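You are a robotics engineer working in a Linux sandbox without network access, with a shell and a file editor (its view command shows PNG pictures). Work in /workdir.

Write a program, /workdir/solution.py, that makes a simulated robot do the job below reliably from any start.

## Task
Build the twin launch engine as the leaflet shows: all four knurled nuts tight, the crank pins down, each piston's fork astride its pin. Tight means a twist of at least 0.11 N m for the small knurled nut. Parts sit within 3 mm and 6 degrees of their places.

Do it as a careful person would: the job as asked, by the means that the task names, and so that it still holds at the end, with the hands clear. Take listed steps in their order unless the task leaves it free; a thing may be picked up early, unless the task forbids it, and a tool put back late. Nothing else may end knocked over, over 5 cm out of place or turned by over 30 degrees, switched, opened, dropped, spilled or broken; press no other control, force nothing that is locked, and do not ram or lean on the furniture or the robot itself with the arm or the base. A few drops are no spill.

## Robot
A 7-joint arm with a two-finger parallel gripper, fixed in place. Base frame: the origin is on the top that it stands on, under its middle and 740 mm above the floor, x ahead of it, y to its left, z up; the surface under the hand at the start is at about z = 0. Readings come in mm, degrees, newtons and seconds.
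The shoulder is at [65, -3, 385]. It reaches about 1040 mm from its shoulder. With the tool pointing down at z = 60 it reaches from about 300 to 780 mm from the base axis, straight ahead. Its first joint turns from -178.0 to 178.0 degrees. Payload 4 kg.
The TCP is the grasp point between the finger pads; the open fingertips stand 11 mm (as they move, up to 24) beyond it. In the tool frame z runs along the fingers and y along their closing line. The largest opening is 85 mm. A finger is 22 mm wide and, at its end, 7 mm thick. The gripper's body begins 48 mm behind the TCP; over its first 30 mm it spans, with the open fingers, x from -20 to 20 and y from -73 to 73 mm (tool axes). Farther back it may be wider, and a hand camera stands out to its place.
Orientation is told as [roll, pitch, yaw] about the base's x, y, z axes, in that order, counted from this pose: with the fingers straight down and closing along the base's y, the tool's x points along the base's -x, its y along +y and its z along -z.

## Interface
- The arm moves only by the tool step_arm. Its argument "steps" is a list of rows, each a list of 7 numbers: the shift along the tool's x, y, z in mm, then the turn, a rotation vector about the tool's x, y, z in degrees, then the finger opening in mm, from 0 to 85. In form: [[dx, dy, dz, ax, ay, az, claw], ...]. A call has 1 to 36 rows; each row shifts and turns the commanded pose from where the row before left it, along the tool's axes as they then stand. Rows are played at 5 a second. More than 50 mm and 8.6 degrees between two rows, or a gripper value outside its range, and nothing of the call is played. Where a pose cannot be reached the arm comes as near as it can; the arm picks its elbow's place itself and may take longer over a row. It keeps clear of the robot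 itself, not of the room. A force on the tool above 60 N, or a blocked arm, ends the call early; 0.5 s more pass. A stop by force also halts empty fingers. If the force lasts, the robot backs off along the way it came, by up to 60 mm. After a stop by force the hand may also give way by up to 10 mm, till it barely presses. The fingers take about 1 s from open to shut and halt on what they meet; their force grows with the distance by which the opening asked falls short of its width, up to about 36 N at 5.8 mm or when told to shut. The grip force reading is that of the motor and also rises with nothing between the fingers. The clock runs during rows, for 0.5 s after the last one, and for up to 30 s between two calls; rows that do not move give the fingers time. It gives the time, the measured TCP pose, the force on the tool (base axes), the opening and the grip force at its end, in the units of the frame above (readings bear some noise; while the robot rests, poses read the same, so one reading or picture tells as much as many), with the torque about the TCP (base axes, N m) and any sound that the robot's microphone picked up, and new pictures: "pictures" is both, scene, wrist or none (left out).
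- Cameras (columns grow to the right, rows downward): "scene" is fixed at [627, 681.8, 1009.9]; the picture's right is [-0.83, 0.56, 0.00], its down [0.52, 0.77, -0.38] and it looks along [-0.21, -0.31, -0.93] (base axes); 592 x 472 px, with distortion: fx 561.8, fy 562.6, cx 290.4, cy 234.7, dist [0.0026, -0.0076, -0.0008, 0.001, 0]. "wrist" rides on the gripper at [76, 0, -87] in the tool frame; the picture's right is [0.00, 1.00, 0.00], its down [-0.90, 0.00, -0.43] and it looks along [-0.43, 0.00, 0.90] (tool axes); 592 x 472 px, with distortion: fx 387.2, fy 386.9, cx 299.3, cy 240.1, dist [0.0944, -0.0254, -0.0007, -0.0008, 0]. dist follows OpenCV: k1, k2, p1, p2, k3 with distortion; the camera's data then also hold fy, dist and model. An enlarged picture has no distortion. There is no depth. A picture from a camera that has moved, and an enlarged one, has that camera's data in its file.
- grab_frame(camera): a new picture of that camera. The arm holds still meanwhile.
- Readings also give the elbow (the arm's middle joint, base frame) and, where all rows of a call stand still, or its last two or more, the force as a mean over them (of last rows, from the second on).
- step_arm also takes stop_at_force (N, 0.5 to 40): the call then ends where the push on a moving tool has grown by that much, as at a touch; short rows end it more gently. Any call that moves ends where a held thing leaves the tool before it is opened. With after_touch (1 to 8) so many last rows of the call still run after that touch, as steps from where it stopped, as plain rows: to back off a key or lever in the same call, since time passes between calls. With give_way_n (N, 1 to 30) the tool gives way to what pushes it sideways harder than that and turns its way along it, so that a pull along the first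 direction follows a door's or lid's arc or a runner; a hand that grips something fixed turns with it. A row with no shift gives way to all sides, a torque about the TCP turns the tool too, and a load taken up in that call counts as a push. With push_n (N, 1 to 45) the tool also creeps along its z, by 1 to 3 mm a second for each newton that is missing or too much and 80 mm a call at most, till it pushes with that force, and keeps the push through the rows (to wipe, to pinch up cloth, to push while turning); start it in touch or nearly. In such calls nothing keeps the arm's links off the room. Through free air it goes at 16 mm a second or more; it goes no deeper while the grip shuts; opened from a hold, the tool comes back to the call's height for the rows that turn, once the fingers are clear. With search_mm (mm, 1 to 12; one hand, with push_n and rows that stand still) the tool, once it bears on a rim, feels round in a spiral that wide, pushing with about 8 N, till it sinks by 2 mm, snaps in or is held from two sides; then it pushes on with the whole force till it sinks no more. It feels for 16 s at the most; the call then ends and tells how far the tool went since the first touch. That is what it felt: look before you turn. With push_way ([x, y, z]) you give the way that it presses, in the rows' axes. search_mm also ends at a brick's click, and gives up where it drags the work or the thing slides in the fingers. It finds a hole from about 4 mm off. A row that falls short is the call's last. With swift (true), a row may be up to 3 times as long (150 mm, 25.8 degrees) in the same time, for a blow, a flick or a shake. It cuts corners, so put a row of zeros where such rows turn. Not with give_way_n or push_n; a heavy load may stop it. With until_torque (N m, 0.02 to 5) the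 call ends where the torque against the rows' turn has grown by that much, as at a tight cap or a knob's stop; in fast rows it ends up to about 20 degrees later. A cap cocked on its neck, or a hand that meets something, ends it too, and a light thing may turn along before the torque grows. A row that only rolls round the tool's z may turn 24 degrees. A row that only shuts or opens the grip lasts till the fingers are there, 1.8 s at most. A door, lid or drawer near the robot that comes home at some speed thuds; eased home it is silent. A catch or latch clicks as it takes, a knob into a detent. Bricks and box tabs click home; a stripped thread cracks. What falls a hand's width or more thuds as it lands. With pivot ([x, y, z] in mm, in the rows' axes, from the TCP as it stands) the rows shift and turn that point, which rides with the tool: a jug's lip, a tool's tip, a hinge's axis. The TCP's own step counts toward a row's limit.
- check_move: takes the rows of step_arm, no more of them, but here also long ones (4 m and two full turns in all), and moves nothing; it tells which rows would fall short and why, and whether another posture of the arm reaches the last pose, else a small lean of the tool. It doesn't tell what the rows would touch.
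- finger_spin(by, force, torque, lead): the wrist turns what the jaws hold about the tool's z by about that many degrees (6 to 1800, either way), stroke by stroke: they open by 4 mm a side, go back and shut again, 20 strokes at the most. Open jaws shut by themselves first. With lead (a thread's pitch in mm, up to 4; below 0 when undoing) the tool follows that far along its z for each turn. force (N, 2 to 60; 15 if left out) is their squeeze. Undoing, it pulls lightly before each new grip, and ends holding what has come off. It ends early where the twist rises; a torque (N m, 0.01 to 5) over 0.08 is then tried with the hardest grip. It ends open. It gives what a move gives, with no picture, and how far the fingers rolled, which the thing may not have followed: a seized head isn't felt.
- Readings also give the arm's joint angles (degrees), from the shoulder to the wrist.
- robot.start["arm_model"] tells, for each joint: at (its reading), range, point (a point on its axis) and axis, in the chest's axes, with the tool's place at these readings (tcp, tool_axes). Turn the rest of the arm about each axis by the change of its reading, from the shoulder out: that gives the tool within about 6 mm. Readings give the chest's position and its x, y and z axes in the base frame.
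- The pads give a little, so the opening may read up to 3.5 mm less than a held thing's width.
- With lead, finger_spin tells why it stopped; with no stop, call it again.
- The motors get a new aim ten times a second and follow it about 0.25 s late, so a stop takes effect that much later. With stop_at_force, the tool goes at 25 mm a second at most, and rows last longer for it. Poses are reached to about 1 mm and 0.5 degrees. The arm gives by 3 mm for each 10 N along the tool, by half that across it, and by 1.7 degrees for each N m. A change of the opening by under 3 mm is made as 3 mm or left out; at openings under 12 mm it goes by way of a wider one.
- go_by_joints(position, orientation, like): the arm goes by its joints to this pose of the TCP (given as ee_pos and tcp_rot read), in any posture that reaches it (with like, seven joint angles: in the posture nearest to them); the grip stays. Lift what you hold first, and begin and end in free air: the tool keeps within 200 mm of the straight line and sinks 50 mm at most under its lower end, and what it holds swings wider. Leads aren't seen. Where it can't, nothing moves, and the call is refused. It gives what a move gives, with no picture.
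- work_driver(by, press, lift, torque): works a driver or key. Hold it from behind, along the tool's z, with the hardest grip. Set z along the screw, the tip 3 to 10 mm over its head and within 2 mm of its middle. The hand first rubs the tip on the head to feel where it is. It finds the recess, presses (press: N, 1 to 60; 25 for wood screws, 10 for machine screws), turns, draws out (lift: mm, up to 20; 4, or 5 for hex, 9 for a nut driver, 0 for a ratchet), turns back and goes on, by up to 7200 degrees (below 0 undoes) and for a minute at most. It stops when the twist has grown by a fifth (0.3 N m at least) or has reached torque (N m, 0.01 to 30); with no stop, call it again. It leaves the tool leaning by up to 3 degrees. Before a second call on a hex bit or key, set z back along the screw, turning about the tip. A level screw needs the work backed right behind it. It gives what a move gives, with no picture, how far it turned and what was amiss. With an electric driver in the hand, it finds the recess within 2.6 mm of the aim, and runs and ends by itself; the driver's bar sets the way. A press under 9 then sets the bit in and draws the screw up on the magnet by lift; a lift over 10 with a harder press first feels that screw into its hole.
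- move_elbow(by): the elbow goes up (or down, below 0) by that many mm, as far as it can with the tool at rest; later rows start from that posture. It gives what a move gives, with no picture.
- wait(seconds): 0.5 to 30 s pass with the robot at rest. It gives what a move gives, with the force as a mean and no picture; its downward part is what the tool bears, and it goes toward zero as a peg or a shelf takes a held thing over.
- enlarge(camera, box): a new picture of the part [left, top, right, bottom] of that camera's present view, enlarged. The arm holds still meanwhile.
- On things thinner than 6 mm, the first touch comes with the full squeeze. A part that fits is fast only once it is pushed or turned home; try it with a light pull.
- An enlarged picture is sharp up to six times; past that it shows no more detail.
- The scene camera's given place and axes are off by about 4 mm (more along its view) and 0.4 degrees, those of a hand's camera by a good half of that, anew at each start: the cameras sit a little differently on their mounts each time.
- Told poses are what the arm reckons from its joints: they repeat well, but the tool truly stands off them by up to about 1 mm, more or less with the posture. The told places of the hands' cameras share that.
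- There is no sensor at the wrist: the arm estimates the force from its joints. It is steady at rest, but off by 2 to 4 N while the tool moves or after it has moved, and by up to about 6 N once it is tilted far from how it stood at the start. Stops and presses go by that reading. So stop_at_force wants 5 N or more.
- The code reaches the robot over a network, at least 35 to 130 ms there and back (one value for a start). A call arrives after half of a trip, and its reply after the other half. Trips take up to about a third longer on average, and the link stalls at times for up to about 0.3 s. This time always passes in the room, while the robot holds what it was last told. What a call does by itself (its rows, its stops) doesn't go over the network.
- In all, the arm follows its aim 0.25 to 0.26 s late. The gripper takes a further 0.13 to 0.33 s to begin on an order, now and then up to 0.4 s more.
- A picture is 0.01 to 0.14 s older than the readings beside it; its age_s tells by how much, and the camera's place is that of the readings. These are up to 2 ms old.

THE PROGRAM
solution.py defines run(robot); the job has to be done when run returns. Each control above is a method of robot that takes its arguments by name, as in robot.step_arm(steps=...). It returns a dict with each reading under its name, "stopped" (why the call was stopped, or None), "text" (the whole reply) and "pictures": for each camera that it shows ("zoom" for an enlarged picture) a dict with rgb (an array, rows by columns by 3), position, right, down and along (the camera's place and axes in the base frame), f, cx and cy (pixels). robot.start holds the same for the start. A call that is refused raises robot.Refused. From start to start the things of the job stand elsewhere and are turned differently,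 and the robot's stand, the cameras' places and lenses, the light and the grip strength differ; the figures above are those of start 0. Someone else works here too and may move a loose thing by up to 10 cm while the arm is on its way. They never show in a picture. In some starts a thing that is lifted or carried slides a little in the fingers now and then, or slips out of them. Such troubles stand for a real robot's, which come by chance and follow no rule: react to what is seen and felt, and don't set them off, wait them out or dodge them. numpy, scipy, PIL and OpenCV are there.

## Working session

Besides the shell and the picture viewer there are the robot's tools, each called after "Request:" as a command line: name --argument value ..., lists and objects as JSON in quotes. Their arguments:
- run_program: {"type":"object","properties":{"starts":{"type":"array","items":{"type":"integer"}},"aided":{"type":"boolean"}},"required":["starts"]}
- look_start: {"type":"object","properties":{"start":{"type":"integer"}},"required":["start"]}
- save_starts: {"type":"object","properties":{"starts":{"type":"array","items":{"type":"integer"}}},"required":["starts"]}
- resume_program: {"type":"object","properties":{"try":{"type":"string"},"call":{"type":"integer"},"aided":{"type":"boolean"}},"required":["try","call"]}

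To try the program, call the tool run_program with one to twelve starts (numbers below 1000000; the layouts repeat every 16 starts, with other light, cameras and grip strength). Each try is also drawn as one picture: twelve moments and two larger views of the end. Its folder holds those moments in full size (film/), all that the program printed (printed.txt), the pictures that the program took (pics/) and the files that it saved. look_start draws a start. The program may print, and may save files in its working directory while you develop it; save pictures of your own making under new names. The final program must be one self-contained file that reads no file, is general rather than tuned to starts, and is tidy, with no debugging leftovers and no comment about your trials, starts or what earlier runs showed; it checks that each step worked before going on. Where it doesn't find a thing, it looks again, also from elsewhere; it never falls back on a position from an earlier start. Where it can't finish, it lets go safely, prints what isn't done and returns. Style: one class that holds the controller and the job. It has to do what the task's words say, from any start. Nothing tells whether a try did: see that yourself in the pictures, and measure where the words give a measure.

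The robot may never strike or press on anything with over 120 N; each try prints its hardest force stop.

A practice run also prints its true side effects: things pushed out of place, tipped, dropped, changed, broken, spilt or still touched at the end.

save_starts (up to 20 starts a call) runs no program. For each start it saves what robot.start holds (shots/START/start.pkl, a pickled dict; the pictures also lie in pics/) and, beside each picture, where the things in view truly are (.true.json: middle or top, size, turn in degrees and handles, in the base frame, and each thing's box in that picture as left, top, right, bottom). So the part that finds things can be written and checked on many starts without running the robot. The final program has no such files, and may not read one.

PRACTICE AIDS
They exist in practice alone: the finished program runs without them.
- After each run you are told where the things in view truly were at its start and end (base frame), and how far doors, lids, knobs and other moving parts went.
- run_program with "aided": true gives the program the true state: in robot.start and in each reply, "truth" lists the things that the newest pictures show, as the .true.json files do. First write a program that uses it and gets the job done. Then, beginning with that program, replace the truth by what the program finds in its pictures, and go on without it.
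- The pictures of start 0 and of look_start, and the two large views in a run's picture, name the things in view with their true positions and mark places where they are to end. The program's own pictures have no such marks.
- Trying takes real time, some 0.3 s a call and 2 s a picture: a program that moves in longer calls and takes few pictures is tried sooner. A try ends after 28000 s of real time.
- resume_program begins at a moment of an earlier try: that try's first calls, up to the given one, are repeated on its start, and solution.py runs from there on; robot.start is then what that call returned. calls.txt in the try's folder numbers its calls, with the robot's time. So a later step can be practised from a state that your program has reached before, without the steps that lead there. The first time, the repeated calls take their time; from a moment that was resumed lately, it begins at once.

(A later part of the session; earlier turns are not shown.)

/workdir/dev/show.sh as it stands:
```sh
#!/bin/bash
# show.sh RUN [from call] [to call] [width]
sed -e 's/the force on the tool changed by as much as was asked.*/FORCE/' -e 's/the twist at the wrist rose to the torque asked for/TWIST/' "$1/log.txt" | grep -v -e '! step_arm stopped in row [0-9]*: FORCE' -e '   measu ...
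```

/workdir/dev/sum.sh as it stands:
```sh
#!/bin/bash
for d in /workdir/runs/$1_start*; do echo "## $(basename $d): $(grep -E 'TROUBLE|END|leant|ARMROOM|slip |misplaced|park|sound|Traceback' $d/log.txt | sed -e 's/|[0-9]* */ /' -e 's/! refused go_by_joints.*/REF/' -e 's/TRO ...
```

Request:
run_program --starts '[98,99,100,102,105,106,107,108,109,110,111,117]'

```text
start 98: the program ran to its end; ended at 2246 s after 1044 calls; force stops 0; side effects: none; picture: runs/057_start98/film.png
truly, at the start (base frame, mm): bright twin crank middle [560.0, 326.0, 30.0], turned 90.0 degrees; brass bearing keep middle [428.0, 151.0, 18.0], turned -167.0 degrees; brass bearing keep middle [440.0, 70.0, 18.0], turned -24.0 degrees; maroon disc wheel middle [395.0, 563.0, 48.0], turned -109.0 degrees; turned pillar middle [513.0, 122.0, 61.0], turned 90.0 degrees; turned pillar middle [463.0, 122.0, 61.0], turned 90.0 degrees; turned pillar middle [513.0, 169.0, 61.0], turned 90.0 degrees; turned pillar middle [463.0, 169.0, 61.0], turned 90.0 degrees; maroon cylinder platform middle [363.0, 63.0, 24.0], turned 90.0 degrees; lagged cylinder middle [586.0, 556.0, 38.0], turned 0.0 degrees; fork-ended piston middle [370.0, 520.0, 87.0], turned 90.0 degrees; brass gland head middle [317.0, 480.0, 23.0], turned 39.0 degrees; lagged cylinder middle [516.0, 668.0, 38.0], turned -141.0 degrees; fork-ended piston middle [370.0, 610.0, 87.0], turned 90.0 degrees; brass gland head middle [438.0, 666.0, 23.0], turned -6.0 degrees; small knurled nut middle [332.0, -25.0, 18.0], turned -53.0 degrees
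truly, at the end (base frame, mm): bright twin crank middle [419.0, 338.0, 62.0], turned 90.0 degrees; brass bearing keep middle [419.0, 263.0, 72.0], turned 90.0 degrees; brass bearing keep middle [420.0, 387.0, 72.0], turned -90.0 degrees; maroon disc wheel middle [420.0, 416.0, 65.0], turned -90.0 degrees; turned pillar middle [399.0, 368.0, 85.0], turned -106.0 degrees; turned pillar middle [441.0, 368.0, 85.0], turned 71.0 degrees; turned pillar middle [399.0, 282.0, 85.0], turned 47.0 degrees; turned pillar middle [441.0, 282.0, 85.0], turned 118.0 degrees; maroon cylinder platform middle [420.0, 325.0, 129.0], turned 90.0 degrees; lagged cylinder middle [420.0, 301.0, 153.0], turned -142.0 degrees; fork-ended piston middle [419.0, 302.0, 123.0], turned 90.0 degrees; brass gland head middle [420.0, 301.0, 183.0], turned 80.0 degrees; lagged cylinder middle [420.0, 349.0, 153.0], turned -101.0 degrees; fork-ended piston middle [419.0, 349.0, 123.0], turned 90.0 degrees; brass gland head middle [420.0, 349.0, 183.0], turned -158.0 degrees; small knurled nut middle [441.0, 387.0, 84.0], turned -83.0 degrees
Out of place at the last look: nothing

start 99: the program ran to its end; ended at 2065 s after 993 calls; force stops 0; side effects: none; picture: runs/057_start99/film.png
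truly, at the start (base frame, mm): bright twin crank middle [590.0, 132.0, 30.0], turned 135.0 degrees; brass bearing keep middle [804.0, -145.0, 18.0], turned 113.0 degrees; brass bearing keep middle [745.0, -244.0, 16.0], turned -126.0 degrees; maroon disc wheel middle [456.0, 205.0, 48.0], turned -134.0 degrees; turned pillar middle [701.0, -46.0, 61.0], turned 135.0 degrees; turned pillar middle [665.0, -81.0, 61.0], turned 135.0 degrees; turned pillar middle [668.0, -12.0, 61.0], turned 135.0 degrees; turned pillar middle [632.0, -48.0, 61.0], turned 135.0 degrees; maroon cylinder platform middle [636.0, -193.0, 24.0], turned 135.0 degrees; lagged cylinder middle [359.0, -4.0, 38.0], turned -59.0 degrees; fork-ended piston middle [318.0, 134.0, 87.0], turned 135.0 degrees; brass gland head middle [495.0, 275.0, 23.0], turned 147.0 degrees; lagged cylinder middle [375.0, 342.0, 38.0], turned -83.0 degrees; fork-ended piston middle [254.0, 198.0, 87.0], turned 135.0 degrees; brass gland head middle [234.0, 289.0, 23.0], turned 112.0 degrees; small knurled nut middle [695.0, -269.0, 18.0], turned -179.0 degrees
truly, at the end (base frame, mm): bright twin crank middle [482.0, 41.0, 62.0], turned 135.0 degrees; brass bearing keep middle [535.0, -11.0, 72.0], turned -45.0 degrees; brass bearing keep middle [448.0, 76.0, 72.0], turned -45.0 degrees; maroon disc wheel middle [427.0, 97.0, 65.0], turned 135.0 degrees; turned pillar middle [446.0, 48.0, 85.0], turned 169.0 degrees; turned pillar middle [476.0, 77.0, 85.0], turned -179.0 degrees; turned pillar middle [507.0, -13.0, 85.0], turned 167.0 degrees; turned pillar middle [537.0, 17.0, 85.0], turned 157.0 degrees; maroon cylinder platform middle [492.0, 32.0, 129.0], turned 135.0 degrees; lagged cylinder middle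 [508.0, 15.0, 153.0], turned 25.0 degrees; fork-ended piston middle [508.0, 15.0, 123.0], turned 135.0 degrees; brass gland head middle [508.0, 16.0, 183.0], turned 118.0 degrees; lagged cylinder middle [475.0, 50.0, 153.0], turned -103.0 degrees; fork-ended piston middle [474.0, 49.0, 123.0], turned 135.0 degrees; brass gland head middle [475.0, 50.0, 183.0], turned 6.0 degrees; small knurled nut middle [433.0, 61.0, 84.0], turned -119.0 degrees
Out of place at the last look: nothing

start 100: the program ran to its end; ended at 2391 s after 1079 calls; force stops 0; side effects: none; picture: runs/057_start100/film.png
truly, at the start (base frame, mm): bright twin crank middle [660.0, 61.0, 30.0], turned 135.0 degrees; brass bearing keep middle [882.0, -195.0, 18.0], turned -18.0 degrees; brass bearing keep middle [832.0, -324.0, 8.0], turned -41.0 degrees; maroon disc wheel middle [466.0, 131.0, 48.0], turned 147.0 degrees; turned pillar middle [771.0, -117.0, 61.0], turned 135.0 degrees; turned pillar middle [736.0, -152.0, 61.0], turned 135.0 degrees; turned pillar middle [738.0, -83.0, 61.0], turned 135.0 degrees; turned pillar middle [703.0, -119.0, 61.0], turned 135.0 degrees; maroon cylinder platform middle [707.0, -264.0, 24.0], turned 135.0 degrees; lagged cylinder middle [565.0, 216.0, 38.0], turned -135.0 degrees; fork-ended piston middle [389.0, 64.0, 87.0], turned 135.0 degrees; brass gland head middle [449.0, -86.0, 23.0], turned -55.0 degrees; lagged cylinder middle [407.0, 288.0, 38.0], turned -91.0 degrees; fork-ended piston middle [325.0, 127.0, 87.0], turned 135.0 degrees; brass gland head middle [288.0, 181.0, 23.0], turned 46.0 degrees; small knurled nut middle [760.0, -211.0, 18.0], turned 6.0 degrees
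truly, at the end (base frame, mm): bright twin crank middle [553.0, -30.0, 62.0], turned 135.0 degrees; brass bearing keep middle [606.0, -83.0, 72.0], turned -45.0 degrees; brass bearing keep middle [519.0, 5.0, 72.0], turned 135.0 degrees; maroon disc wheel middle [498.0, 25.0, 65.0], turned 135.0 degrees; turned pillar middle [517.0, -23.0, 85.0], turned 123.0 degrees; turned pillar middle [547.0, 6.0, 85.0], turned 63.0 degrees; turned pillar middle [578.0, -84.0, 85.0], turned -102.0 degrees; turned pillar middle [608.0, -55.0, 85.0], turned 166.0 degrees; maroon cylinder platform middle [562.0, -39.0, 129.0], turned 135.0 degrees; lagged cylinder middle [579.0, -56.0, 153.0], turned 58.0 degrees; fork-ended piston middle [579.0, -56.0, 123.0], turned 135.0 degrees; brass gland head middle [579.0, -56.0, 183.0], turned 50.0 degrees; lagged cylinder middle [545.0, -22.0, 153.0], turned 135.0 degrees; fork-ended piston middle [545.0, -22.0, 123.0], turned -45.0 degrees; brass gland head middle [546.0, -22.0, 183.0], turned 38.0 degrees; small knurled nut middle [591.0, -98.0, 84.0], turned -85.0 degrees
Out of place at the last look: nothing

start 102: the program ran to its end; ended at 1953 s after 940 calls; force stops 0; side effects: none; picture: runs/057_start102/film.png
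truly, at the start (base frame, mm): bright twin crank middle [590.0, 61.0, 30.0], turned 135.0 degrees; brass bearing keep middle [782.0, -236.0, 18.0], turned -68.0 degrees; brass bearing keep middle [715.0, -329.0, 18.0], turned 96.0 degrees; maroon disc wheel middle [372.0, -70.0, 48.0], turned 171.0 degrees; turned pillar middle [701.0, -116.0, 61.0], turned 135.0 degrees; turned pillar middle [665.0, -152.0, 61.0], turned 135.0 degrees; turned pillar middle [668.0, -83.0, 61.0], turned 135.0 degrees; turned pillar middle [632.0, -119.0, 61.0], turned 135.0 degrees; maroon cylinder platform middle [637.0, -264.0, 24.0], turned 135.0 degrees; lagged cylinder middle [450.0, 226.0, 38.0], turned 148.0 degrees; fork-ended piston middle [318.0, 64.0, 87.0], turned 135.0 degrees; brass gland head middle [369.0, 126.0, 23.0], turned 82.0 degrees; lagged cylinder middle [262.0, 331.0, 18.0], turned 47.0 degrees; fork-ended piston middle [255.0, 127.0, 87.0], turned 135.0 degrees; brass gland head middle [238.0, 194.0, 23.0], turned -134.0 degrees; small knurled nut middle [716.0, -247.0, 18.0], turned -64.0 degrees
truly, at the end (base frame, mm): bright twin crank middle [483.0, -29.0, 62.0], turned 135.0 degrees; brass bearing keep middle [536.0, -82.0, 72.0], turned 135.0 degrees; brass bearing keep middle [448.0, 6.0, 72.0], turned -46.0 degrees; maroon disc wheel middle [427.0, 26.0, 65.0], turned 135.0 degrees; turned pillar middle [446.0, -23.0, 85.0], turned 96.0 degrees; turned pillar middle [476.0, 7.0, 85.0], turned -67.0 degrees; turned pillar middle [507.0, -83.0, 85.0], turned 112.0 degrees; turned pillar middle [537.0, -54.0, 85.0], turned 174.0 degrees; maroon cylinder platform middle [492.0, -38.0, 129.0], turned 135.0 degrees; lagged cylinder middle [509.0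, -55.0, 153.0], turned 35.0 degrees; fork-ended piston middle [509.0, -55.0, 123.0], turned 135.0 degrees; brass gland head middle [509.0, -55.0, 183.0], turned 36.0 degrees; lagged cylinder middle [475.0, -21.0, 153.0], turned -147.0 degrees; fork-ended piston middle [474.0, -21.0, 123.0], turned 136.0 degrees; brass gland head middle [474.0, -21.0, 183.0], turned 168.0 degrees; small knurled nut middle [463.0, 20.0, 84.0], turned -65.0 degrees
Out of place at the last look: nothing

start 105: the program ran to its end; ended at 2084 s after 937 calls; force stops 0; side effects: none; picture: runs/057_start105/film.png
truly, at the start (base frame, mm): bright twin crank middle [485.0, -165.0, 30.0], turned 45.0 degrees; brass bearing keep middle [209.0, -350.0, 18.0], turned 45.0 degrees; brass bearing keep middle [191.0, -389.0, 18.0], turned -142.0 degrees; maroon disc wheel middle [558.0, 19.0, 48.0], turned 0.0 degrees; turned pillar middle [308.0, -276.0, 61.0], turned 45.0 degrees; turned pillar middle [272.0, -241.0, 61.0], turned 45.0 degrees; turned pillar middle [341.0, -243.0, 61.0], turned 45.0 degrees; turned pillar middle [306.0, -208.0, 61.0], turned 45.0 degrees; maroon cylinder platform middle [160.0, -212.0, 24.0], turned 45.0 degrees; lagged cylinder middle [470.0, -117.0, 38.0], turned 145.0 degrees; fork-ended piston middle [488.0, 106.0, 87.0], turned 45.0 degrees; brass gland head middle [714.0, -25.0, 15.0], turned 136.0 degrees; lagged cylinder middle [711.0, 201.0, 18.0], turned 135.0 degrees; fork-ended piston middle [552.0, 170.0, 87.0], turned 45.0 degrees; brass gland head middle [779.0, 41.0, 16.0], turned 25.0 degrees; small knurled nut middle [260.0, -433.0, 18.0], turned 31.0 degrees
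truly, at the end (base frame, mm): bright twin crank middle [394.0, -58.0, 62.0], turned 45.0 degrees; brass bearing keep middle [341.0, -111.0, 72.0], turned 45.0 degrees; brass bearing keep middle [429.0, -23.0, 72.0], turned 45.0 degrees; maroon disc wheel middle [449.0, -3.0, 65.0], turned 45.0 degrees; turned pillar middle [401.0, -22.0, 85.0], turned 1.0 degrees; turned pillar middle [430.0, -52.0, 85.0], turned 14.0 degrees; turned pillar middle [340.0, -83.0, 85.0], turned 64.0 degrees; turned pillar middle [369.0, -112.0, 85.0], turned 66.0 degrees; maroon cylinder platform middle [385.0, -67.0, 129.0], turned -135.0 degrees; lagged cylinder middle [368.0, -84.0, 153.0], turned 145.0 degrees; fork-ended piston middle [368.0, -84.0, 123.0], turned 45.0 degrees; brass gland head middle [367.0, -84.0, 183.0], turned 0.0 degrees; lagged cylinder middle [402.0, -50.0, 153.0], turned -7.0 degrees; fork-ended piston middle [402.0, -50.0, 123.0], turned 45.0 degrees; brass gland head middle [401.0, -50.0, 183.0], turned -140.0 degrees; small knurled nut middle [414.0, -8.0, 84.0], turned 61.0 degrees
Out of place at the last look: nothing

start 106: the program ran to its end; ended at 2116 s after 1026 calls; force stops 0; side effects: none; picture: runs/057_start106/film.png
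truly, at the start (base frame, mm): bright twin crank middle [590.0, 61.0, 30.0], turned 135.0 degrees; brass bearing keep middle [815.0, -101.0, 18.0], turned -140.0 degrees; brass bearing keep middle [815.0, -227.0, 18.0], turned -165.0 degrees; maroon disc wheel middle [422.0, 108.0, 48.0], turned -44.0 degrees; turned pillar middle [701.0, -116.0, 61.0], turned 135.0 degrees; turned pillar middle [665.0, -152.0, 61.0], turned 135.0 degrees; turned pillar middle [668.0, -83.0, 61.0], turned 135.0 degrees; turned pillar middle [632.0, -119.0, 61.0], turned 135.0 degrees; maroon cylinder platform middle [637.0, -264.0, 24.0], turned 135.0 degrees; lagged cylinder middle [351.0, 104.0, 38.0], turned 128.0 degrees; fork-ended piston middle [318.0, 64.0, 87.0], turned 135.0 degrees; brass gland head middle [326.0, -61.0, 15.0], turned -19.0 degrees; lagged cylinder middle [388.0, 313.0, 38.0], turned -10.0 degrees; fork-ended piston middle [255.0, 127.0, 87.0], turned 135.0 degrees; brass gland head middle [288.0, 301.0, 13.0], turned 150.0 degrees; small knurled nut middle [646.0, -178.0, 18.0], turned -146.0 degrees
truly, at the end (base frame, mm): bright twin crank middle [483.0, -29.0, 62.0], turned 135.0 degrees; brass bearing keep middle [536.0, -82.0, 72.0], turned 135.0 degrees; brass bearing keep middle [448.0, 6.0, 72.0], turned -45.0 degrees; maroon disc wheel middle [427.0, 26.0, 65.0], turned -45.0 degrees; turned pillar middle [476.0, 7.0, 85.0], turned -97.0 degrees; turned pillar middle [507.0, -83.0, 85.0], turned 92.0 degrees; turned pillar middle [537.0, -54.0, 85.0], turned 38.0 degrees; maroon cylinder platform middle [492.0, -38.0, 129.0], turned 135.0 degrees; lagged cylinder middle [508.0, -55.0, 153.0], turned 128.0 degrees; fork-ended piston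 middle [508.0, -55.0, 123.0], turned 135.0 degrees; brass gland head middle [508.0, -55.0, 183.0], turned -6.0 degrees; lagged cylinder middle [474.0, -21.0, 153.0], turned -150.0 degrees; fork-ended piston middle [474.0, -21.0, 123.0], turned 135.0 degrees; brass gland head middle [474.0, -21.0, 183.0], turned 10.0 degrees; small knurled nut middle [550.0, -67.0, 84.0], turned 58.0 degrees; small knurled nut middle [463.0, 20.0, 84.0], turned 103.0 degrees
Out of place at the last look: nothing

start 107: the program ran to its end; ended at 2397 s after 1135 calls; force stops 0; side effects: none; picture: runs/057_start107/film.png
truly, at the start (base frame, mm): bright twin crank middle [376.0, 349.0, 21.0], turned 179.0 degrees; brass bearing keep middle [803.0, 392.0, 15.0], turned -147.0 degrees; brass bearing keep middle [731.0, 302.0, 18.0], turned 105.0 degrees; maroon disc wheel middle [329.0, 408.0, 48.0], turned -93.0 degrees; turned pillar middle [628.0, 363.0, 61.0], turned -180.0 degrees; turned pillar middle [628.0, 313.0, 61.0], turned -180.0 degrees; turned pillar middle [581.0, 363.0, 61.0], turned -180.0 degrees; turned pillar middle [581.0, 313.0, 61.0], turned -180.0 degrees; maroon cylinder platform middle [687.0, 213.0, 24.0], turned -180.0 degrees; lagged cylinder middle [187.0, 257.0, 38.0], turned -82.0 degrees; fork-ended piston middle [230.0, 220.0, 87.0], turned -180.0 degrees; brass gland head middle [174.0, 396.0, 23.0], turned -138.0 degrees; lagged cylinder middle [66.0, 254.0, 38.0], turned -11.0 degrees; fork-ended piston middle [140.0, 220.0, 87.0], turned -180.0 degrees; brass gland head middle [139.0, 474.0, 13.0], turned 12.0 degrees; small knurled nut middle [740.0, 441.0, 18.0], turned 165.0 degrees
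truly, at the end (base frame, mm): bright twin crank middle [412.0, 270.0, 62.0], turned 180.0 degrees; brass bearing keep middle [363.0, 270.0, 72.0], turned -180.0 degrees; brass bearing keep middle [487.0, 269.0, 72.0], turned 180.0 degrees; maroon disc wheel middle [334.0, 270.0, 65.0], turned 180.0 degrees; turned pillar middle [382.0, 249.0, 85.0], turned 156.0 degrees; turned pillar middle [382.0, 291.0, 85.0], turned 167.0 degrees; turned pillar middle [468.0, 249.0, 85.0], turned 137.0 degrees; turned pillar middle [468.0, 291.0, 85.0], turned 44.0 degrees; maroon cylinder platform middle [425.0, 270.0, 129.0], turned -180.0 degrees; lagged cylinder middle [449.0, 270.0, 153.0], turned -124.0 degrees; fork-ended piston middle [448.0, 270.0, 123.0], turned 180.0 degrees; brass gland head middle [449.0, 271.0, 183.0], turned 128.0 degrees; lagged cylinder middle [401.0, 270.0, 153.0], turned -82.0 degrees; fork-ended piston middle [400.0, 270.0, 123.0], turned -180.0 degrees; brass gland head middle [400.0, 270.0, 183.0], turned -29.0 degrees; small knurled nut middle [363.0, 291.0, 84.0], turned 56.0 degrees
Out of place at the last look: nothing

start 108: the program ran to its end; ended at 2453 s after 1124 calls; force stops 0; side effects: none; picture: runs/057_start108/film.png
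truly, at the start (base frame, mm): bright twin crank middle [489.0, 177.0, 25.0], turned 153.0 degrees; brass bearing keep middle [767.0, -165.0, 18.0], turned 43.0 degrees; brass bearing keep middle [686.0, 3.0, 18.0], turned 71.0 degrees; maroon disc wheel middle [222.0, -15.0, 11.0], turned -110.0 degrees; turned pillar middle [665.0, -81.0, 61.0], turned 135.0 degrees; turned pillar middle [630.0, -116.0, 61.0], turned 135.0 degrees; turned pillar middle [632.0, -48.0, 61.0], turned 135.0 degrees; turned pillar middle [597.0, -83.0, 61.0], turned 135.0 degrees; maroon cylinder platform middle [601.0, -229.0, 24.0], turned 135.0 degrees; lagged cylinder middle [588.0, 86.0, 38.0], turned 63.0 degrees; fork-ended piston middle [283.0, 99.0, 87.0], turned 135.0 degrees; brass gland head middle [396.0, 144.0, 23.0], turned -44.0 degrees; lagged cylinder middle [347.0, 328.0, 38.0], turned 70.0 degrees; fork-ended piston middle [219.0, 163.0, 87.0], turned 135.0 degrees; brass gland head middle [294.0, 293.0, 23.0], turned -147.0 degrees; small knurled nut middle [745.0, -258.0, 6.0], turned 169.0 degrees
truly, at the end (base frame, mm): bright twin crank middle [447.0, 6.0, 62.0], turned 135.0 degrees; brass bearing keep middle [412.0, 40.0, 72.0], turned 135.0 degrees; brass bearing keep middle [500.0, -47.0, 72.0], turned -45.0 degrees; maroon disc wheel middle [392.0, 61.0, 65.0], turned -45.0 degrees; turned pillar middle [411.0, 13.0, 85.0], turned 138.0 degrees; turned pillar middle [440.0, 42.0, 85.0], turned -167.0 degrees; turned pillar middle [472.0, -48.0, 85.0], turned 153.0 degrees; turned pillar middle [502.0, -19.0, 85.0], turned 155.0 degrees; maroon cylinder platform middle [456.0, -3.0, 129.0], turned 135.0 degrees; lagged cylinder middle [473.0,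 -20.0, 153.0], turned -60.0 degrees; fork-ended piston middle [473.0, -20.0, 123.0], turned 135.0 degrees; brass gland head middle [473.0, -20.0, 183.0], turned 128.0 degrees; lagged cylinder middle [439.0, 14.0, 153.0], turned 6.0 degrees; fork-ended piston middle [439.0, 14.0, 123.0], turned 136.0 degrees; brass gland head middle [439.0, 14.0, 183.0], turned 8.0 degrees; small knurled nut middle [427.0, 55.0, 84.0], turned 17.0 degrees
Out of place at the last look: nothing

start 109: the program ran to its end; ended at 2216 s after 991 calls; force stops 0; side effects: none; picture: runs/057_start109/film.png
truly, at the start (base frame, mm): bright twin crank middle [374.0, 510.0, 30.0], turned 180.0 degrees; brass bearing keep middle [725.0, 563.0, 16.0], turned 177.0 degrees; brass bearing keep middle [621.0, 399.0, 18.0], turned -156.0 degrees; maroon disc wheel middle [205.0, 441.0, 48.0], turned -160.0 degrees; turned pillar middle [578.0, 463.0, 61.0], turned 180.0 degrees; turned pillar middle [578.0, 413.0, 61.0], turned 180.0 degrees; turned pillar middle [531.0, 463.0, 61.0], turned 180.0 degrees; turned pillar middle [531.0, 413.0, 61.0], turned 180.0 degrees; maroon cylinder platform middle [637.0, 313.0, 24.0], turned 180.0 degrees; lagged cylinder middle [133.0, 356.0, 38.0], turned 4.0 degrees; fork-ended piston middle [180.0, 320.0, 87.0], turned -180.0 degrees; brass gland head middle [177.0, 265.0, 23.0], turned 139.0 degrees; lagged cylinder middle [15.0, 320.0, 38.0], turned 169.0 degrees; fork-ended piston middle [90.0, 320.0, 87.0], turned 180.0 degrees; brass gland head middle [73.0, 366.0, 23.0], turned 8.0 degrees; small knurled nut middle [616.0, 472.0, 18.0], turned 8.0 degrees
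truly, at the end (base frame, mm): bright twin crank middle [362.0, 370.0, 62.0], turned 180.0 degrees; brass bearing keep middle [313.0, 370.0, 72.0], turned 180.0 degrees; brass bearing keep middle [437.0, 370.0, 72.0], turned 0.0 degrees; maroon disc wheel middle [284.0, 370.0, 65.0], turned 180.0 degrees; turned pillar middle [332.0, 349.0, 85.0], turned -116.0 degrees; turned pillar middle [332.0, 391.0, 85.0], turned -180.0 degrees; turned pillar middle [418.0, 349.0, 85.0], turned 170.0 degrees; turned pillar middle [418.0, 391.0, 85.0], turned 47.0 degrees; maroon cylinder platform middle [375.0, 370.0, 129.0], turned -180.0 degrees; lagged cylinder middle [398.0, 370.0, 153.0], turned -27.0 degrees; fork-ended piston middle [398.0, 370.0, 123.0], turned 0.0 degrees; brass gland head middle [398.0, 370.0, 183.0], turned 149.0 degrees; lagged cylinder middle [350.0, 370.0, 153.0], turned 69.0 degrees; fork-ended piston middle [350.0, 370.0, 123.0], turned 0.0 degrees; brass gland head middle [350.0, 370.0, 183.0], turned -151.0 degrees; small knurled nut middle [437.0, 391.0, 84.0], turned 17.0 degrees
Out of place at the last look: nothing

start 110: the program ran to its end; ended at 2067 s after 976 calls; force stops 0; side effects: none; picture: runs/057_start110/film.png
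truly, at the start (base frame, mm): bright twin crank middle [578.0, 112.0, 21.0], turned -47.0 degrees; brass bearing keep middle [774.0, -216.0, 18.0], turned 135.0 degrees; brass bearing keep middle [676.0, -204.0, 18.0], turned -49.0 degrees; maroon disc wheel middle [350.0, 40.0, 48.0], turned -33.0 degrees; turned pillar middle [701.0, -117.0, 61.0], turned 135.0 degrees; turned pillar middle [665.0, -152.0, 61.0], turned 135.0 degrees; turned pillar middle [668.0, -83.0, 61.0], turned 135.0 degrees; turned pillar middle [632.0, -119.0, 61.0], turned 135.0 degrees; maroon cylinder platform middle [636.0, -264.0, 24.0], turned 135.0 degrees; lagged cylinder middle [340.0, 177.0, 38.0], turned -146.0 degrees; fork-ended piston middle [318.0, 64.0, 87.0], turned 135.0 degrees; brass gland head middle [395.0, 121.0, 23.0], turned 71.0 degrees; lagged cylinder middle [365.0, 264.0, 38.0], turned 120.0 degrees; fork-ended piston middle [255.0, 127.0, 87.0], turned 135.0 degrees; brass gland head middle [392.0, 348.0, 13.0], turned -62.0 degrees; small knurled nut middle [669.0, -40.0, 18.0], turned 112.0 degrees
truly, at the end (base frame, mm): bright twin crank middle [483.0, -30.0, 62.0], turned 135.0 degrees; brass bearing keep middle [448.0, 5.0, 72.0], turned -45.0 degrees; brass bearing keep middle [536.0, -82.0, 72.0], turned 135.0 degrees; maroon disc wheel middle [428.0, 26.0, 65.0], turned -45.0 degrees; turned pillar middle [446.0, -23.0, 85.0], turned 111.0 degrees; turned pillar middle [476.0, 7.0, 85.0], turned -67.0 degrees; turned pillar middle [507.0, -84.0, 85.0], turned 138.0 degrees; turned pillar middle [537.0, -54.0, 85.0], turned -161.0 degrees; maroon cylinder platform middle [492.0, -39.0, 129.0], turned 135.0 degrees; lagged cylinder middle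 [509.0, -55.0, 153.0], turned -147.0 degrees; fork-ended piston middle [508.0, -55.0, 123.0], turned 135.0 degrees; brass gland head middle [509.0, -55.0, 183.0], turned 20.0 degrees; lagged cylinder middle [475.0, -21.0, 153.0], turned 53.0 degrees; fork-ended piston middle [474.0, -21.0, 123.0], turned 136.0 degrees; brass gland head middle [475.0, -21.0, 183.0], turned -103.0 degrees; small knurled nut middle [550.0, -68.0, 84.0], turned 4.0 degrees
Out of place at the last look: nothing

start 111: the program ran to its end; ended at 2341 s after 1091 calls; force stops 0; side effects: none; picture: runs/057_start111/film.png
truly, at the start (base frame, mm): bright twin crank middle [504.0, 68.0, 21.0], turned -38.0 degrees; brass bearing keep middle [653.0, -182.0, 18.0], turned -107.0 degrees; brass bearing keep middle [842.0, -147.0, 16.0], turned -127.0 degrees; maroon disc wheel middle [288.0, 45.0, 48.0], turned 125.0 degrees; turned pillar middle [665.0, -81.0, 61.0], turned 135.0 degrees; turned pillar middle [630.0, -116.0, 61.0], turned 135.0 degrees; turned pillar middle [632.0, -48.0, 61.0], turned 135.0 degrees; turned pillar middle [597.0, -83.0, 61.0], turned 135.0 degrees; maroon cylinder platform middle [601.0, -229.0, 24.0], turned 135.0 degrees; lagged cylinder middle [399.0, 286.0, 38.0], turned -109.0 degrees; fork-ended piston middle [283.0, 99.0, 87.0], turned 135.0 degrees; brass gland head middle [309.0, 139.0, 23.0], turned -43.0 degrees; lagged cylinder middle [229.0, 284.0, 38.0], turned 163.0 degrees; fork-ended piston middle [219.0, 163.0, 87.0], turned 135.0 degrees; brass gland head middle [268.0, 214.0, 23.0], turned -140.0 degrees; small knurled nut middle [692.0, -234.0, 18.0], turned -2.0 degrees
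truly, at the end (base frame, mm): bright twin crank middle [447.0, 6.0, 62.0], turned 135.0 degrees; brass bearing keep middle [499.0, -47.0, 72.0], turned 135.0 degrees; brass bearing keep middle [412.0, 41.0, 72.0], turned 135.0 degrees; maroon disc wheel middle [391.0, 61.0, 65.0], turned 135.0 degrees; turned pillar middle [440.0, 42.0, 85.0], turned -156.0 degrees; turned pillar middle [472.0, -48.0, 85.0], turned 1.0 degrees; turned pillar middle [501.0, -19.0, 85.0], turned 158.0 degrees; maroon cylinder platform middle [456.0, -3.0, 129.0], turned 135.0 degrees; lagged cylinder middle [473.0, -20.0, 153.0], turned -70.0 degrees; fork-ended piston middle [472.0, -20.0, 123.0], turned 135.0 degrees; brass gland head middle [473.0, -20.0, 183.0], turned -99.0 degrees; lagged cylinder middle [439.0, 14.0, 153.0], turned 47.0 degrees; fork-ended piston middle [439.0, 14.0, 123.0], turned 131.0 degrees; brass gland head middle [439.0, 14.0, 183.0], turned -84.0 degrees; small knurled nut middle [427.0, 56.0, 84.0], turned 4.0 degrees; small knurled nut middle [515.0, -32.0, 84.0], turned 82.0 degrees
Out of place at the last look: nothing

start 117: the program ran to its end; ended at 2569 s after 1159 calls; force stops 0; side effects: none; picture: runs/057_start117/film.png
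truly, at the start (base frame, mm): bright twin crank middle [374.0, 560.0, 30.0], turned -180.0 degrees; brass bearing keep middle [736.0, 507.0, 18.0], turned 171.0 degrees; brass bearing keep middle [532.0, 409.0, 18.0], turned -172.0 degrees; maroon disc wheel middle [207.0, 496.0, 48.0], turned -10.0 degrees; turned pillar middle [578.0, 513.0, 61.0], turned 180.0 degrees; turned pillar middle [578.0, 463.0, 61.0], turned 180.0 degrees; turned pillar middle [531.0, 513.0, 61.0], turned -180.0 degrees; turned pillar middle [531.0, 463.0, 61.0], turned 180.0 degrees; maroon cylinder platform middle [637.0, 363.0, 24.0], turned -180.0 degrees; lagged cylinder middle [182.0, 257.0, 19.0], turned 0.0 degrees; fork-ended piston middle [180.0, 370.0, 87.0], turned -180.0 degrees; brass gland head middle [253.0, 323.0, 23.0], turned 3.0 degrees; lagged cylinder middle [33.0, 417.0, 38.0], turned -115.0 degrees; fork-ended piston middle [90.0, 370.0, 87.0], turned -180.0 degrees; brass gland head middle [52.0, 622.0, 13.0], turned 175.0 degrees; small knurled nut middle [688.0, 622.0, 6.0], turned 103.0 degrees
truly, at the end (base frame, mm): bright twin crank middle [362.0, 420.0, 62.0], turned 180.0 degrees; brass bearing keep middle [313.0, 420.0, 72.0], turned 180.0 degrees; brass bearing keep middle [437.0, 420.0, 72.0], turned 180.0 degrees; maroon disc wheel middle [284.0, 420.0, 65.0], turned 0.0 degrees; turned pillar middle [332.0, 399.0, 85.0], turned -37.0 degrees; turned pillar middle [332.0, 441.0, 85.0], turned 171.0 degrees; turned pillar middle [418.0, 399.0, 85.0], turned 173.0 degrees; turned pillar middle [418.0, 441.0, 85.0], turned -155.0 degrees; maroon cylinder platform middle [375.0, 421.0, 129.0], turned -180.0 degrees; lagged cylinder middle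 [399.0, 421.0, 153.0], turned 156.0 degrees; fork-ended piston middle [399.0, 421.0, 123.0], turned -5.0 degrees; brass gland head middle [399.0, 421.0, 183.0], turned -22.0 degrees; lagged cylinder middle [351.0, 421.0, 153.0], turned 70.0 degrees; fork-ended piston middle [351.0, 421.0, 123.0], turned 180.0 degrees; brass gland head middle [351.0, 421.0, 183.0], turned 112.0 degrees; small knurled nut middle [313.0, 441.0, 84.0], turned 151.0 degrees
Out of place at the last look: nothing
```

```bash
cd /workdir; dev/sum.sh 057 2>&1 | cut -c1-170 | head -70; for s in 111 117; do n=$(grep -n "seat piston" runs/057_start$s/log.txt | head -1 | cut -d: -f1); echo == $s; tail -n +$n runs/057_start$s/log.txt | grep -v -e measure -e refused -e "ref " -e FORCE -e "force on the tool" | head -62 | cut -c1-150; done
```

```text
## 057_start100: 152 park [249.8 -131.7 37.1] 94.15;179 park [273.0 -36.6 33.3] 26.29;190 ARMROOM -4.11 [71.0 66.0 1.00 125.0 -92.0 -48.0 -13.00];191 ARMROOM -4.10 [71.0 
## 057_start102: 204 nut did not go home;939 END 19;
## 057_start105: 715 park [256.3 -68.8 44.2] 90.19;934 END 19;
## 057_start106: 107 keep is no longer where it was;220 nut is no longer where it was;272 nut did not go home;1026 END 19;
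## 057_start107: 198 park [-19.66 -109.4 37.2] 3.68;335 park [-169.3 96.5 36.1] 109.64;500 park [-168.7 65.5 37.1] 108.87;540 engine is not where it was;981 slip 0.00 31.
## 057_start108: 216 slip 0.00 26.20 [-98.4 -22.2 126.9];216 nut slipped out of the fingers;268 nut did not go home;334 nut is no longer where it was;513 park [-166.3 66.
## 057_start109: 151 park [259.7 -132.0 49.5] 20.37;759 cylinder is no longer where it was;991 END 19;
## 057_start110: 976 END 19;
## 057_start111: 460 slip 0.00 27.30 [-340.3 -65.8 136.5];460 nut slipped out of the fingers;971 slip 0.00 27.90 [207.6 4.91 186.0];971 head slipped out of the fingers;10
## 057_start117: 158 slip 0.00 33.70 [-114.1 11.14 164.4];158 keep slipped out of the fingers;371 park [272.3 -75.4 41.7] 4.58;471 park [254.9 -52.5 44.0] 10.31;808 park 
## 057_start98: 598 slip 0.00 22.30 [-203.8 -41.3 145.0];598 pillar slipped out of the fingers;667 slip 0.00 24.40 [-204.0 -92.5 141.4];667 pillar slipped out of the fing
## 057_start99: 717 slip 15.60 1.30 [67.0 119.2 109.0];717 cylinder slipped out of the fingers;990 END 19;
== 111
862|1325 == seat piston [-24.0 0.00 48.0]
869|1330 inspect piston 2 [194.8 49.9 11.55] 0.05 0.63 0.90 (0.99 0.02)
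869|1344 plan (3.29 True 8 20 15.03)
875|1348   pre 0.58 0.99 [-0.16 -0.07 0.00]
877|1349   closed 7.90 8 33.90
880|1353   hand 7.90 0.55 0.98 (0 0 0) [-0.13 -0.01 -1.92] [-0.04 -0.53 -0.07]
886|1358   hand 7.90 0.54 0.96 (0 0 0) [-0.00 -0.02 -0.12] [0.02 -0.01 0.08]
887|1359   guide 0.48 1659.07 [-0.28 -0.56 0.00]
890|1361   hand 7.90 0.54 0.97 (0 0 0) [-0.08 0.02 -0.09] [0.03 -0.07 0.17]
891|1362   guide 0.47 1658.85 [-0.36 -0.39 0.00]
896|1365   hand 7.90 0.63 0.89 (0 0 0) [1.07 -0.01 -0.16] [0.02 0.62 -0.00]
897|1366   guide 0.54 1447.68 [-0.18 -0.86 0.00]
901|1376   stop [-0.11 -0.10 -1.91] (0.60 -0.10 2.20)
902|1379   home piston 1.77 [-0.16 -0.39 -1.79] (0.40 -0.60 12.10)
907|1382   guide 0.54 1379.96 [-0.26 -0.91 0.00]
907|1383   sits 0.52 0.87 [-0.10 0.03 1.35] 1.36 0.10 0.52 0.52 78.19
907|1383 == seat piston [24.0 0.00 48.0]
914|1388 inspect piston 2 [285.3 50.0 10.80] 0.06 0.60 0.95 (1.73 0.02)
914|1402 plan (3.70 True 8 20 15.02)
919|1406   pre 0.52 0.91 [-0.15 -0.30 0.00]
921|1408   closed 7.90 8 33.50
924|1411   hand 7.90 0.53 0.96 (0 0 0) [-0.35 -0.31 -2.08] [0.15 -0.56 0.25]
930|1416   hand 7.90 0.53 0.91 (0 0 0) [-0.34 0.31 0.37] [0.04 -0.01 0.49]
931|1418   guide 0.44 1605.45 [0.06 -0.41 0.00]
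934|1419   hand 7.90 0.52 0.90 (0 0 0) [-0.27 0.09 -0.04] [0.13 -0.19 0.73]
935|1420   guide 0.44 1609.90 [0.01 -0.71 -0.00]
940|1424   hand 7.90 0.63 0.89 (0 0 0) [0.89 -0.10 -0.11] [0.06 0.53 -0.02]
941|1426   guide 0.46 1581.02 [-0.05 -0.75 0.00]
945|1434   stop [0.12 -0.41 -1.42] (0.70 0.50 2.70)
946|1436   home piston 1.25 [-0.05 -0.12 -1.28] (0.70 0.70 10.90)
951|1440   guide 0.48 1596.57 [0.22 -0.73 0.00]
951|1441   sits 0.51 0.93 [-3.53 -0.25 1.18] 2.04 1.44 0.51 0.51 88.44
951|1441 == seat head [-24.0 0.00 172.3]
959|1452 inspect head 2 [205.3 3.01 11.89] 0.00 0.60 0.95 (0.97 1.61)
959|1552 plan (4.25 True 18 30 0.00)
965|1561   pre 0.64 0.89 [-0.82 -0.40 0.00]
967|1563   closed 18.00 18 33.80
970|1565   hand 18.00 0.62 0.95 (0 0 0) [1.06 -0.05 -1.48] [0.25 0.35 -0.00]
971|1567   slip 0.00 27.90 [207.6 4.91 186.0]
971|1567 TROUBLE the head slipped out of the fingers
971|1567 == seat head [-24.0 0.00 172.3]
988|1585 found head [191.2 12.98 22.6] 0.71 0.51 0.73
996|1592 inspect head 2 [191.6 12.71 11.87] 0.00 0.61 0.92 (0.60 0.70)
996|1634 plan (4.30 True 18 30 0.00)
1002|1643   pre 0.56 0.95 [-0.91 -0.20 0.00]
1004|1645   closed 18.00 18 34.20
1007|1647   hand 18.00 0.60 0.95 (0 0 0) [0.80 -0.03 -1.73] [0.20 0.06 -0.00]
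1008|1650    ARMROOM -2.49 [97.0 28.0 98.0 127.0 147.0 -62.0 -110.0]
1016|1657   hand 17.60 0.58 0.95 (0 0 0) [-0.55 0.04 0.18] [-0.11 -1.54 -0.00]
1017|1658   guide 0.48 1360.51 [0.50 -0.66 -0.00]
1020|1659   hand 17.60 0.58 0.95 (0 0 0) [-0.08 -0.03 0.02] [0.12 -0.23 0.00]
1021|1660   guide 0.47 1296.68 [0.34 -0.56 0.00]
1025|1665   stop [0.16 0.35 -0.74] (0.70 0.50 1.10)
1025|1665   home head 0.75 [0.16 0.35 -0.74] (0.70 0.50 1.10)
1030|1668   guide 0.47 1262.87 [0.09 -0.76 0.00]
1030|1668   sits 0.59 0.93 [-0.32 -0.30 0.37] 0.56 0.23 0.59 0.59 403.67
1030|1668 == seat head [24.0 0.00 172.3]
1038|1675 inspect head 2 [287.5 -20.9 11.81] 0.00 0.61 0.85 (0.71 0.68)
1038|1696 plan (4.12 True 18 30 0.00)
1044|1703   pre 0.66 0.68 [-0.50 -0.87 0.00]
1046|1705   closed 18.00 18 33.30
1049|1707   hand 18.00 0.64 0.78 (0 0 0) [0.45 0.10 -1.04] [-0.16 0.40 0.00]
== 117
976|1680 == seat piston [-24.0 0.00 48.0]
983|1686 inspect piston 2 [195.5 49.9 11.15] 0.03 0.62 0.93 (1.44 0.01)
983|1686 plan (0.90 True 8 20 0.03)
988|1691   pre 0.59 1.00 [-0.05 0.22 0.00]
990|1693   closed 8.10 8 43.30
993|1696   hand 8.10 0.57 0.98 (0 0 0) [0.84 0.21 -2.00] [-0.03 0.08 0.05]
999|1703   hand 8.10 0.54 0.91 (0 0 0) [0.30 -0.11 -0.28] [0.07 0.08 0.53]
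1000|1704   guide 0.46 1419.37 [-0.20 -0.07 0.00]
1003|1705   hand 8.10 0.53 0.92 (0 0 0) [0.01 0.03 -0.30] [-0.01 -0.07 0.34]
1004|1706   guide 0.48 1404.03 [-0.25 -0.38 0.00]
1009|1709   hand 8.10 0.65 0.83 (0 0 0) [0.18 -0.12 0.28] [0.05 0.18 -0.00]
1010|1710   guide 0.49 942.45 [-0.44 0.30 0.00]
1014|1722   stop [0.65 -0.23 -2.13] (1.00 -2.40 -1.70)
1015|1725   home piston 1.93 [-0.24 -0.64 -1.93] (1.50 -2.00 6.50)
1020|1728   guide 0.49 1105.59 [-0.36 0.12 -0.00]
1020|1729   sits 0.63 0.75 [-0.67 -0.02 1.00] 1.16 0.23 0.63 0.62 102.94
1020|1729 == seat piston [24.0 0.00 48.0]
1027|1733 inspect piston 2 [285.4 49.7 11.67] 0.03 0.60 0.90 (0.96 0.04)
1027|1734 plan (1.57 True 8 20 0.03)
1033|1736   pre 0.57 0.99 [-0.03 -0.63 0.00]
1035|1738   closed 8.10 8 42.90
1038|1740   hand 8.10 0.57 1.00 (0 0 0) [-0.33 -0.40 -1.81] [0.24 -0.68 0.23]
1044|1745   hand 8.10 0.57 0.86 (0 0 0) [0.54 0.09 0.51] [0.00 0.40 -0.11]
1045|1746   guide 0.49 1065.94 [0.29 -0.14 0.00]
1048|1747   hand 8.10 0.56 0.91 (0 0 0) [-0.49 -0.02 -0.74] [0.02 -0.44 -0.15]
1049|1747   guide 0.49 1071.35 [0.02 -0.40 0.00]
1054|1751   hand 8.10 0.68 0.80 (0 0 0) [0.34 0.06 0.51] [-0.03 0.30 -0.00]
1055|1751   guide 0.46 976.98 [-0.27 0.20 -0.00]
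1059|1758   stop [0.49 -0.29 -1.60] (0.70 -2.60 -0.70)
1060|1761   home piston 1.50 [0.39 0.01 -1.50] (0.60 -2.90 6.70)
1065|1765   guide 0.48 976.33 [-0.30 0.19 0.00]
1065|1765   sits 0.61 0.70 [0.07 -0.28 1.08] 1.13 0.42 0.61 0.62 101.36
1065|1765 == seat head [-24.0 0.00 172.3]
1075|1772 inspect head 2 [122.3 97.3 11.27] 0.00 0.62 0.95 (1.38 0.58)
1075|1786 plan (2.86 True 18 30 0.00)
1081|1791   pre 0.52 0.95 [-0.14 -0.37 0.00]
1083|1793   closed 18.10 18 42.70
1086|1795   hand 18.10 0.56 0.97 (0 0 0) [0.60 0.21 -0.93] [0.11 0.55 -0.00]
1091|1799   hand 18.10 0.56 0.97 (0 0 0) [0.06 -0.05 -0.11] [0.09 0.01 -0.00]
1092|1800   guide 0.48 1357.91 [-0.24 -0.24 0.00]
1095|1801   hand 18.10 0.57 0.97 (0 0 0) [0.01 -0.00 -0.02] [0.04 -0.02 -0.00]
1096|1802   guide 0.47 1309.15 [-0.27 -0.21 0.00]
1100|1806   home head 0.74 [0.55 -0.15 -0.75] (2.20 -4.40 5.80)
1105|1809   guide 0.48 1228.89 [-0.30 -0.28 0.00]
1105|1809   sits 0.56 0.92 [-0.22 0.29 0.15] 0.36 0.24 0.56 0.56 401.50
1105|1809 == seat head [24.0 0.00 172.3]
1113|1814 inspect head 2 [324.0 -199.9 2.76] 17.48 0.59 0.95 (0.98 1.49)
1113|1840 plan (4.34 True 18 30 2.52)
1117|1846   pre 0.54 0.93 [-0.05 0.05 0.00]
1119|1849   closed 17.60 18 42.20
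1122|1851   hand 17.60 0.54 0.92 (0 0 0) [-0.24 0.13 0.08] [0.38 -0.78 0.11]
1127|1855   hand 17.60 0.55 0.96 (0 0 0) [0.14 -0.07 -0.05] [0.18 0.43 0.05]
1128|1855   guide 0.41 898.38 [-0.52 -0.19 0.00]
1131|1857   hand 17.60 0.55 0.96 (0 0 0) [-0.01 -0.11 0.03] [0.28 0.02 0.08]
1132|1857   guide 0.39 1026.09 [-0.42 -0.27 0.00]
1136|1862   home head 0.52 [0.44 -0.49 -0.42] (-0.20 -3.90 4.30)
1141|1866   guide 0.41 875.93 [-0.47 -0.23 0.00]
1141|1866   sits 0.59 0.93 [-0.18 0.21 -0.09] 0.25 0.28 0.59 0.59 407.32
1151|1874   sits 0.69 0.86 [0.32 -0.14 0.15] 0.39 0.36 0.69 0.69 99.95
1151|1874   sits 0.62 0.97 [0.21 0.24 0.29] 0.43 0.36 0.62 0.62 102.54
1151|1875   sits 0.58 0.79 [0.75 -0.06 -0.25] 0.80 0.35 0.58 0.58 155.27
1151|1875   sits 0.61 0.75 [0.66 0.13 -0.19] 0.69 0.30 0.61 0.61 154.53
```

```bash
cd /workdir; cat dev/sum.sh; dev/sum.sh 057 40 2>&1 | tr ';' '\n' | grep -v -e " park " -e "slipped out" -e END | cut -c1-120 | uniq -f2 | head -80
```

```text
#!/bin/bash
for d in /workdir/runs/$1_start*; do echo "## $(basename $d): $(grep -E 'TROUBLE|END|leant|ARMROOM|slip |misplaced|park|sound|Traceback' $d/log.txt | sed -e 's/|[0-9]* */ /' -e 's/! refused go_by_joints.*/REF/' -e 's/TROUBLE the //' | uniq -f1 | cut -c1-70 | head -${2:-14} | tr '\n' ';')"; done
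190 ARMROOM -4.11 [71.0 66.0 1.00 125.0 -92.0 -48.0 -13.00]
191 ARMROOM -4.10 [71.0 66.0 1.00 124.0 -92.0 -48.0 -13.00]
246 nut is no longer where it was

## 057_start102: 204 nut did not go home

## 057_start106: 107 keep is no longer where it was
220 nut is no longer where it was
272 nut did not go home

540 engine is not where it was
981 slip 0.00 31.90 [284.4 51.2 42.1]

## 057_start108: 216 slip 0.00 26.20 [-98.4 -22.2 126.9]
268 nut did not go home
334 nut is no longer where it was
555 nut did not go home
563 ARMROOM -0.43 [-67.0 84.0 -38.0 97.0 -13.00 62.0 141.0]
567 ARMROOM -0.45 [-67.0 84.0 -38.0 97.0 -13.00 62.0 141.0]
568 ARMROOM -3.84 [-67.0 86.0 -38.0 96.0 -12.00 62.0 142.0]
569 ARMROOM -3.81 [-67.0 85.0 -38.0 96.0 -13.00 62.0 142.0]
570 ARMROOM -5.59 [-67.0 86.0 -38.0 96.0 -12.00 62.0 142.0]
571 ARMROOM -4.92 [-67.0 86.0 -38.0 96.0 -12.00 62.0 142.0]
572 ARMROOM -17.17 [-68.0 85.0 -38.0 93.0 -12.00 65.0 141.0]

759 cylinder is no longer where it was

## 057_start111: 460 slip 0.00 27.30 [-340.3 -65.8 136.5]
971 slip 0.00 27.90 [207.6 4.91 186.0]
1008 ARMROOM -2.49 [97.0 28.0 98.0 127.0 147.0 -62.0 -110.0]

## 057_start117: 158 slip 0.00 33.70 [-114.1 11.14 164.4]
881 slip 0.00 5.80 [342.6 2.01 195.5]
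920 slip 0.00 23.50 [289.6 -10.86 191.6]

## 057_start98: 598 slip 0.00 22.30 [-203.8 -41.3 145.0]
667 slip 0.00 24.40 [-204.0 -92.5 141.4]
936 slip 0.00 24.50 [154.9 104.0 215.1]

## 057_start99: 717 slip 15.60 1.30 [67.0 119.2 109.0]
```

```bash
cd /workdir; dev/show.sh runs/057_start102 190 232 150 | head -40; echo; dev/show.sh runs/057_start108 255 285 150 | head -30; echo; dev/show.sh runs/057_start108 535 600 150 | head -50
```

```text
191   hand 16.80 0.51 1.00 (0 0 0) [-0.53 0.47 0.03] [0.14 0.27 -0.00]
196   hand 16.80 0.54 1.00 (0 0 0) [-0.01 0.04 0.01] [0.02 0.13 -0.00]
197   guide 0.40 1915.60 [-0.25 -0.21 0.00]
200   hand 16.80 0.55 1.00 (0 0 0) [0.12 -0.01 -0.16] [0.00 -0.01 -0.00]
201   guide 0.42 1745.78 [-0.42 -0.19 0.00]
204 TROUBLE the nut did not go home
204 == seat nut [-62.0 -21.0 83.7]
209   hand 16.80 0.52 1.00 (0 0 0) [-0.09 0.01 0.12] [0.00 0.02 -0.00]
210   guide 0.41 1930.33 [-0.25 -0.17 0.00]
213   hand 16.80 0.54 1.00 (0 0 0) [-0.07 -0.01 0.07] [0.02 -0.13 -0.00]
214   guide 0.41 1739.36 [-0.59 -0.25 0.00]
217    ! step_arm the tool went since the first touch: [-0.8, -0.1, -4.9]
219   stop [0.00 -0.11 1.50] (-1.10 -2.50 1.10)
219   home nut -1.50 [0.00 -0.11 1.50] (-1.10 -2.50 1.10)
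224   guide 0.41 1772.16 [-0.44 -0.25 0.00]
224   sits 0.48 1.00 [-0.25 -0.20 0.36] 0.48 0.86 0.48 0.49 100.29
230   nut 0.60 5.92 [1.42 -0.66 41.5] (-0.70 -0.50 0.00)

255   ref 4 [11.00 52.0 0.00 76.0 26.0 71.0 43.0] [35.0 52.0 -0.00 119.0 -100.0 -61.0 10.00]
260   hand 16.80 0.64 0.53 (0 0 0) [0.08 -0.01 -0.02] [-0.02 0.32 -0.03]
261   guide 0.53 614.16 [0.49 -1.20 -0.00]
264   hand 16.80 0.63 0.55 (0 0 0) [0.02 -0.01 -0.06] [-0.00 -0.18 -0.01]
265   guide 0.54 689.23 [0.40 -1.11 0.00]
268 TROUBLE the nut did not go home
268 == seat nut [-62.0 -21.0 83.7]
273   hand 16.80 0.65 0.59 (0 0 0) [-0.02 -0.00 0.04] [0.00 -0.08 0.00]
274   guide 0.53 620.09 [0.53 -1.25 -0.00]
277   hand 16.80 0.62 0.57 (0 0 0) [0.13 -0.00 -0.23] [-0.00 -0.14 -0.00]
278   guide 0.54 682.32 [0.45 -1.08 0.00]
282   stop [-0.13 0.60 -0.05] (-1.60 -0.40 3.90)
282   home nut -0.09 [-0.13 0.60 -0.05] (-1.60 -0.40 3.90)

535   pre 0.57 0.99 [-0.12 0.45 0.00]
537   closed 16.80 16.90 31.90
540   hand 16.80 0.59 0.98 (0 0 0) [0.06 0.11 1.22] [0.03 -0.49 0.13]
542   ref 4 [-40.0 34.0 -42.0 103.0 47.0 51.0 94.0] [52.0 54.0 -0.00 111.0 -130.0 -85.0 12.00]
547   hand 16.80 0.63 0.98 (0 0 0) [-0.00 -0.02 0.02] [0.02 0.16 0.06]
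548   guide 0.41 842.83 [0.11 -1.21 0.00]
551   hand 16.80 0.62 0.97 (0 0 0) [-0.11 -0.01 0.17] [0.01 0.14 0.04]
552   guide 0.44 775.32 [0.09 -1.07 0.00]
555 TROUBLE the nut did not go home
555 == seat nut [62.0 21.0 83.7]
556   ref 4 [52.0 42.0 -1.00 111.0 -130.0 -93.0 21.0] [-73.0 55.0 -51.0 106.0 -26.0 74.0 129.0]
561   hand 16.80 0.65 0.86 (0 0 0) [0.07 0.00 -0.06] [-0.00 0.01 -0.01]
562   guide 0.46 397.74 [0.11 1.48 -0.00]
563    ARMROOM -0.43 [-67.0 84.0 -38.0 97.0 -13.00 62.0 141.0]
565   hand 16.80 0.64 0.85 (0 0 0) [-0.04 0.00 0.02] [-0.00 -0.13 -0.01]
566   guide 0.45 388.17 [0.16 1.35 -0.00]
567    ARMROOM -0.45 [-67.0 84.0 -38.0 97.0 -13.00 62.0 141.0]
568    ARMROOM -3.84 [-67.0 86.0 -38.0 96.0 -12.00 62.0 142.0]
569    ARMROOM -3.81 [-67.0 85.0 -38.0 96.0 -13.00 62.0 142.0]
570    ARMROOM -5.59 [-67.0 86.0 -38.0 96.0 -12.00 62.0 142.0]
570   home nut -1.07 [-0.91 0.30 0.76] (-4.00 0.30 1.00)
571    ARMROOM -4.92 [-67.0 86.0 -38.0 96.0 -12.00 62.0 142.0]
572    ARMROOM -17.17 [-68.0 85.0 -38.0 93.0 -12.00 65.0 141.0]
575   guide 0.41 852.11 [-0.22 1.77 -0.00]
575   sits 0.65 0.82 [0.25 0.37 -0.33] 0.56 1.07 0.65 0.62 97.33
576    ARMROOM -17.17 [-68.0 85.0 -38.0 93.0 -12.00 65.0 141.0]
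581   nut 0.65 5.62 [0.80 0.48 41.9] (1.30 -0.50 1.10)
585   nut 0.66 4.79 [0.05 -0.06 23.1] (0.70 0.90 0.90)
589   nut 0.65 4.15 [0.73 -0.01 23.6] (1.20 -0.50 -0.10)
593   nut 0.64 3.22 [0.08 -0.62 23.5] (0.80 -0.30 -1.10)
597   nut 0.64 2.18 [-0.35 -0.08 23.4] (-0.20 1.60 -1.10)
599    ! finger_spin fingers rolled: 632.0 | strokes: 5 | stopped: TWIST
```

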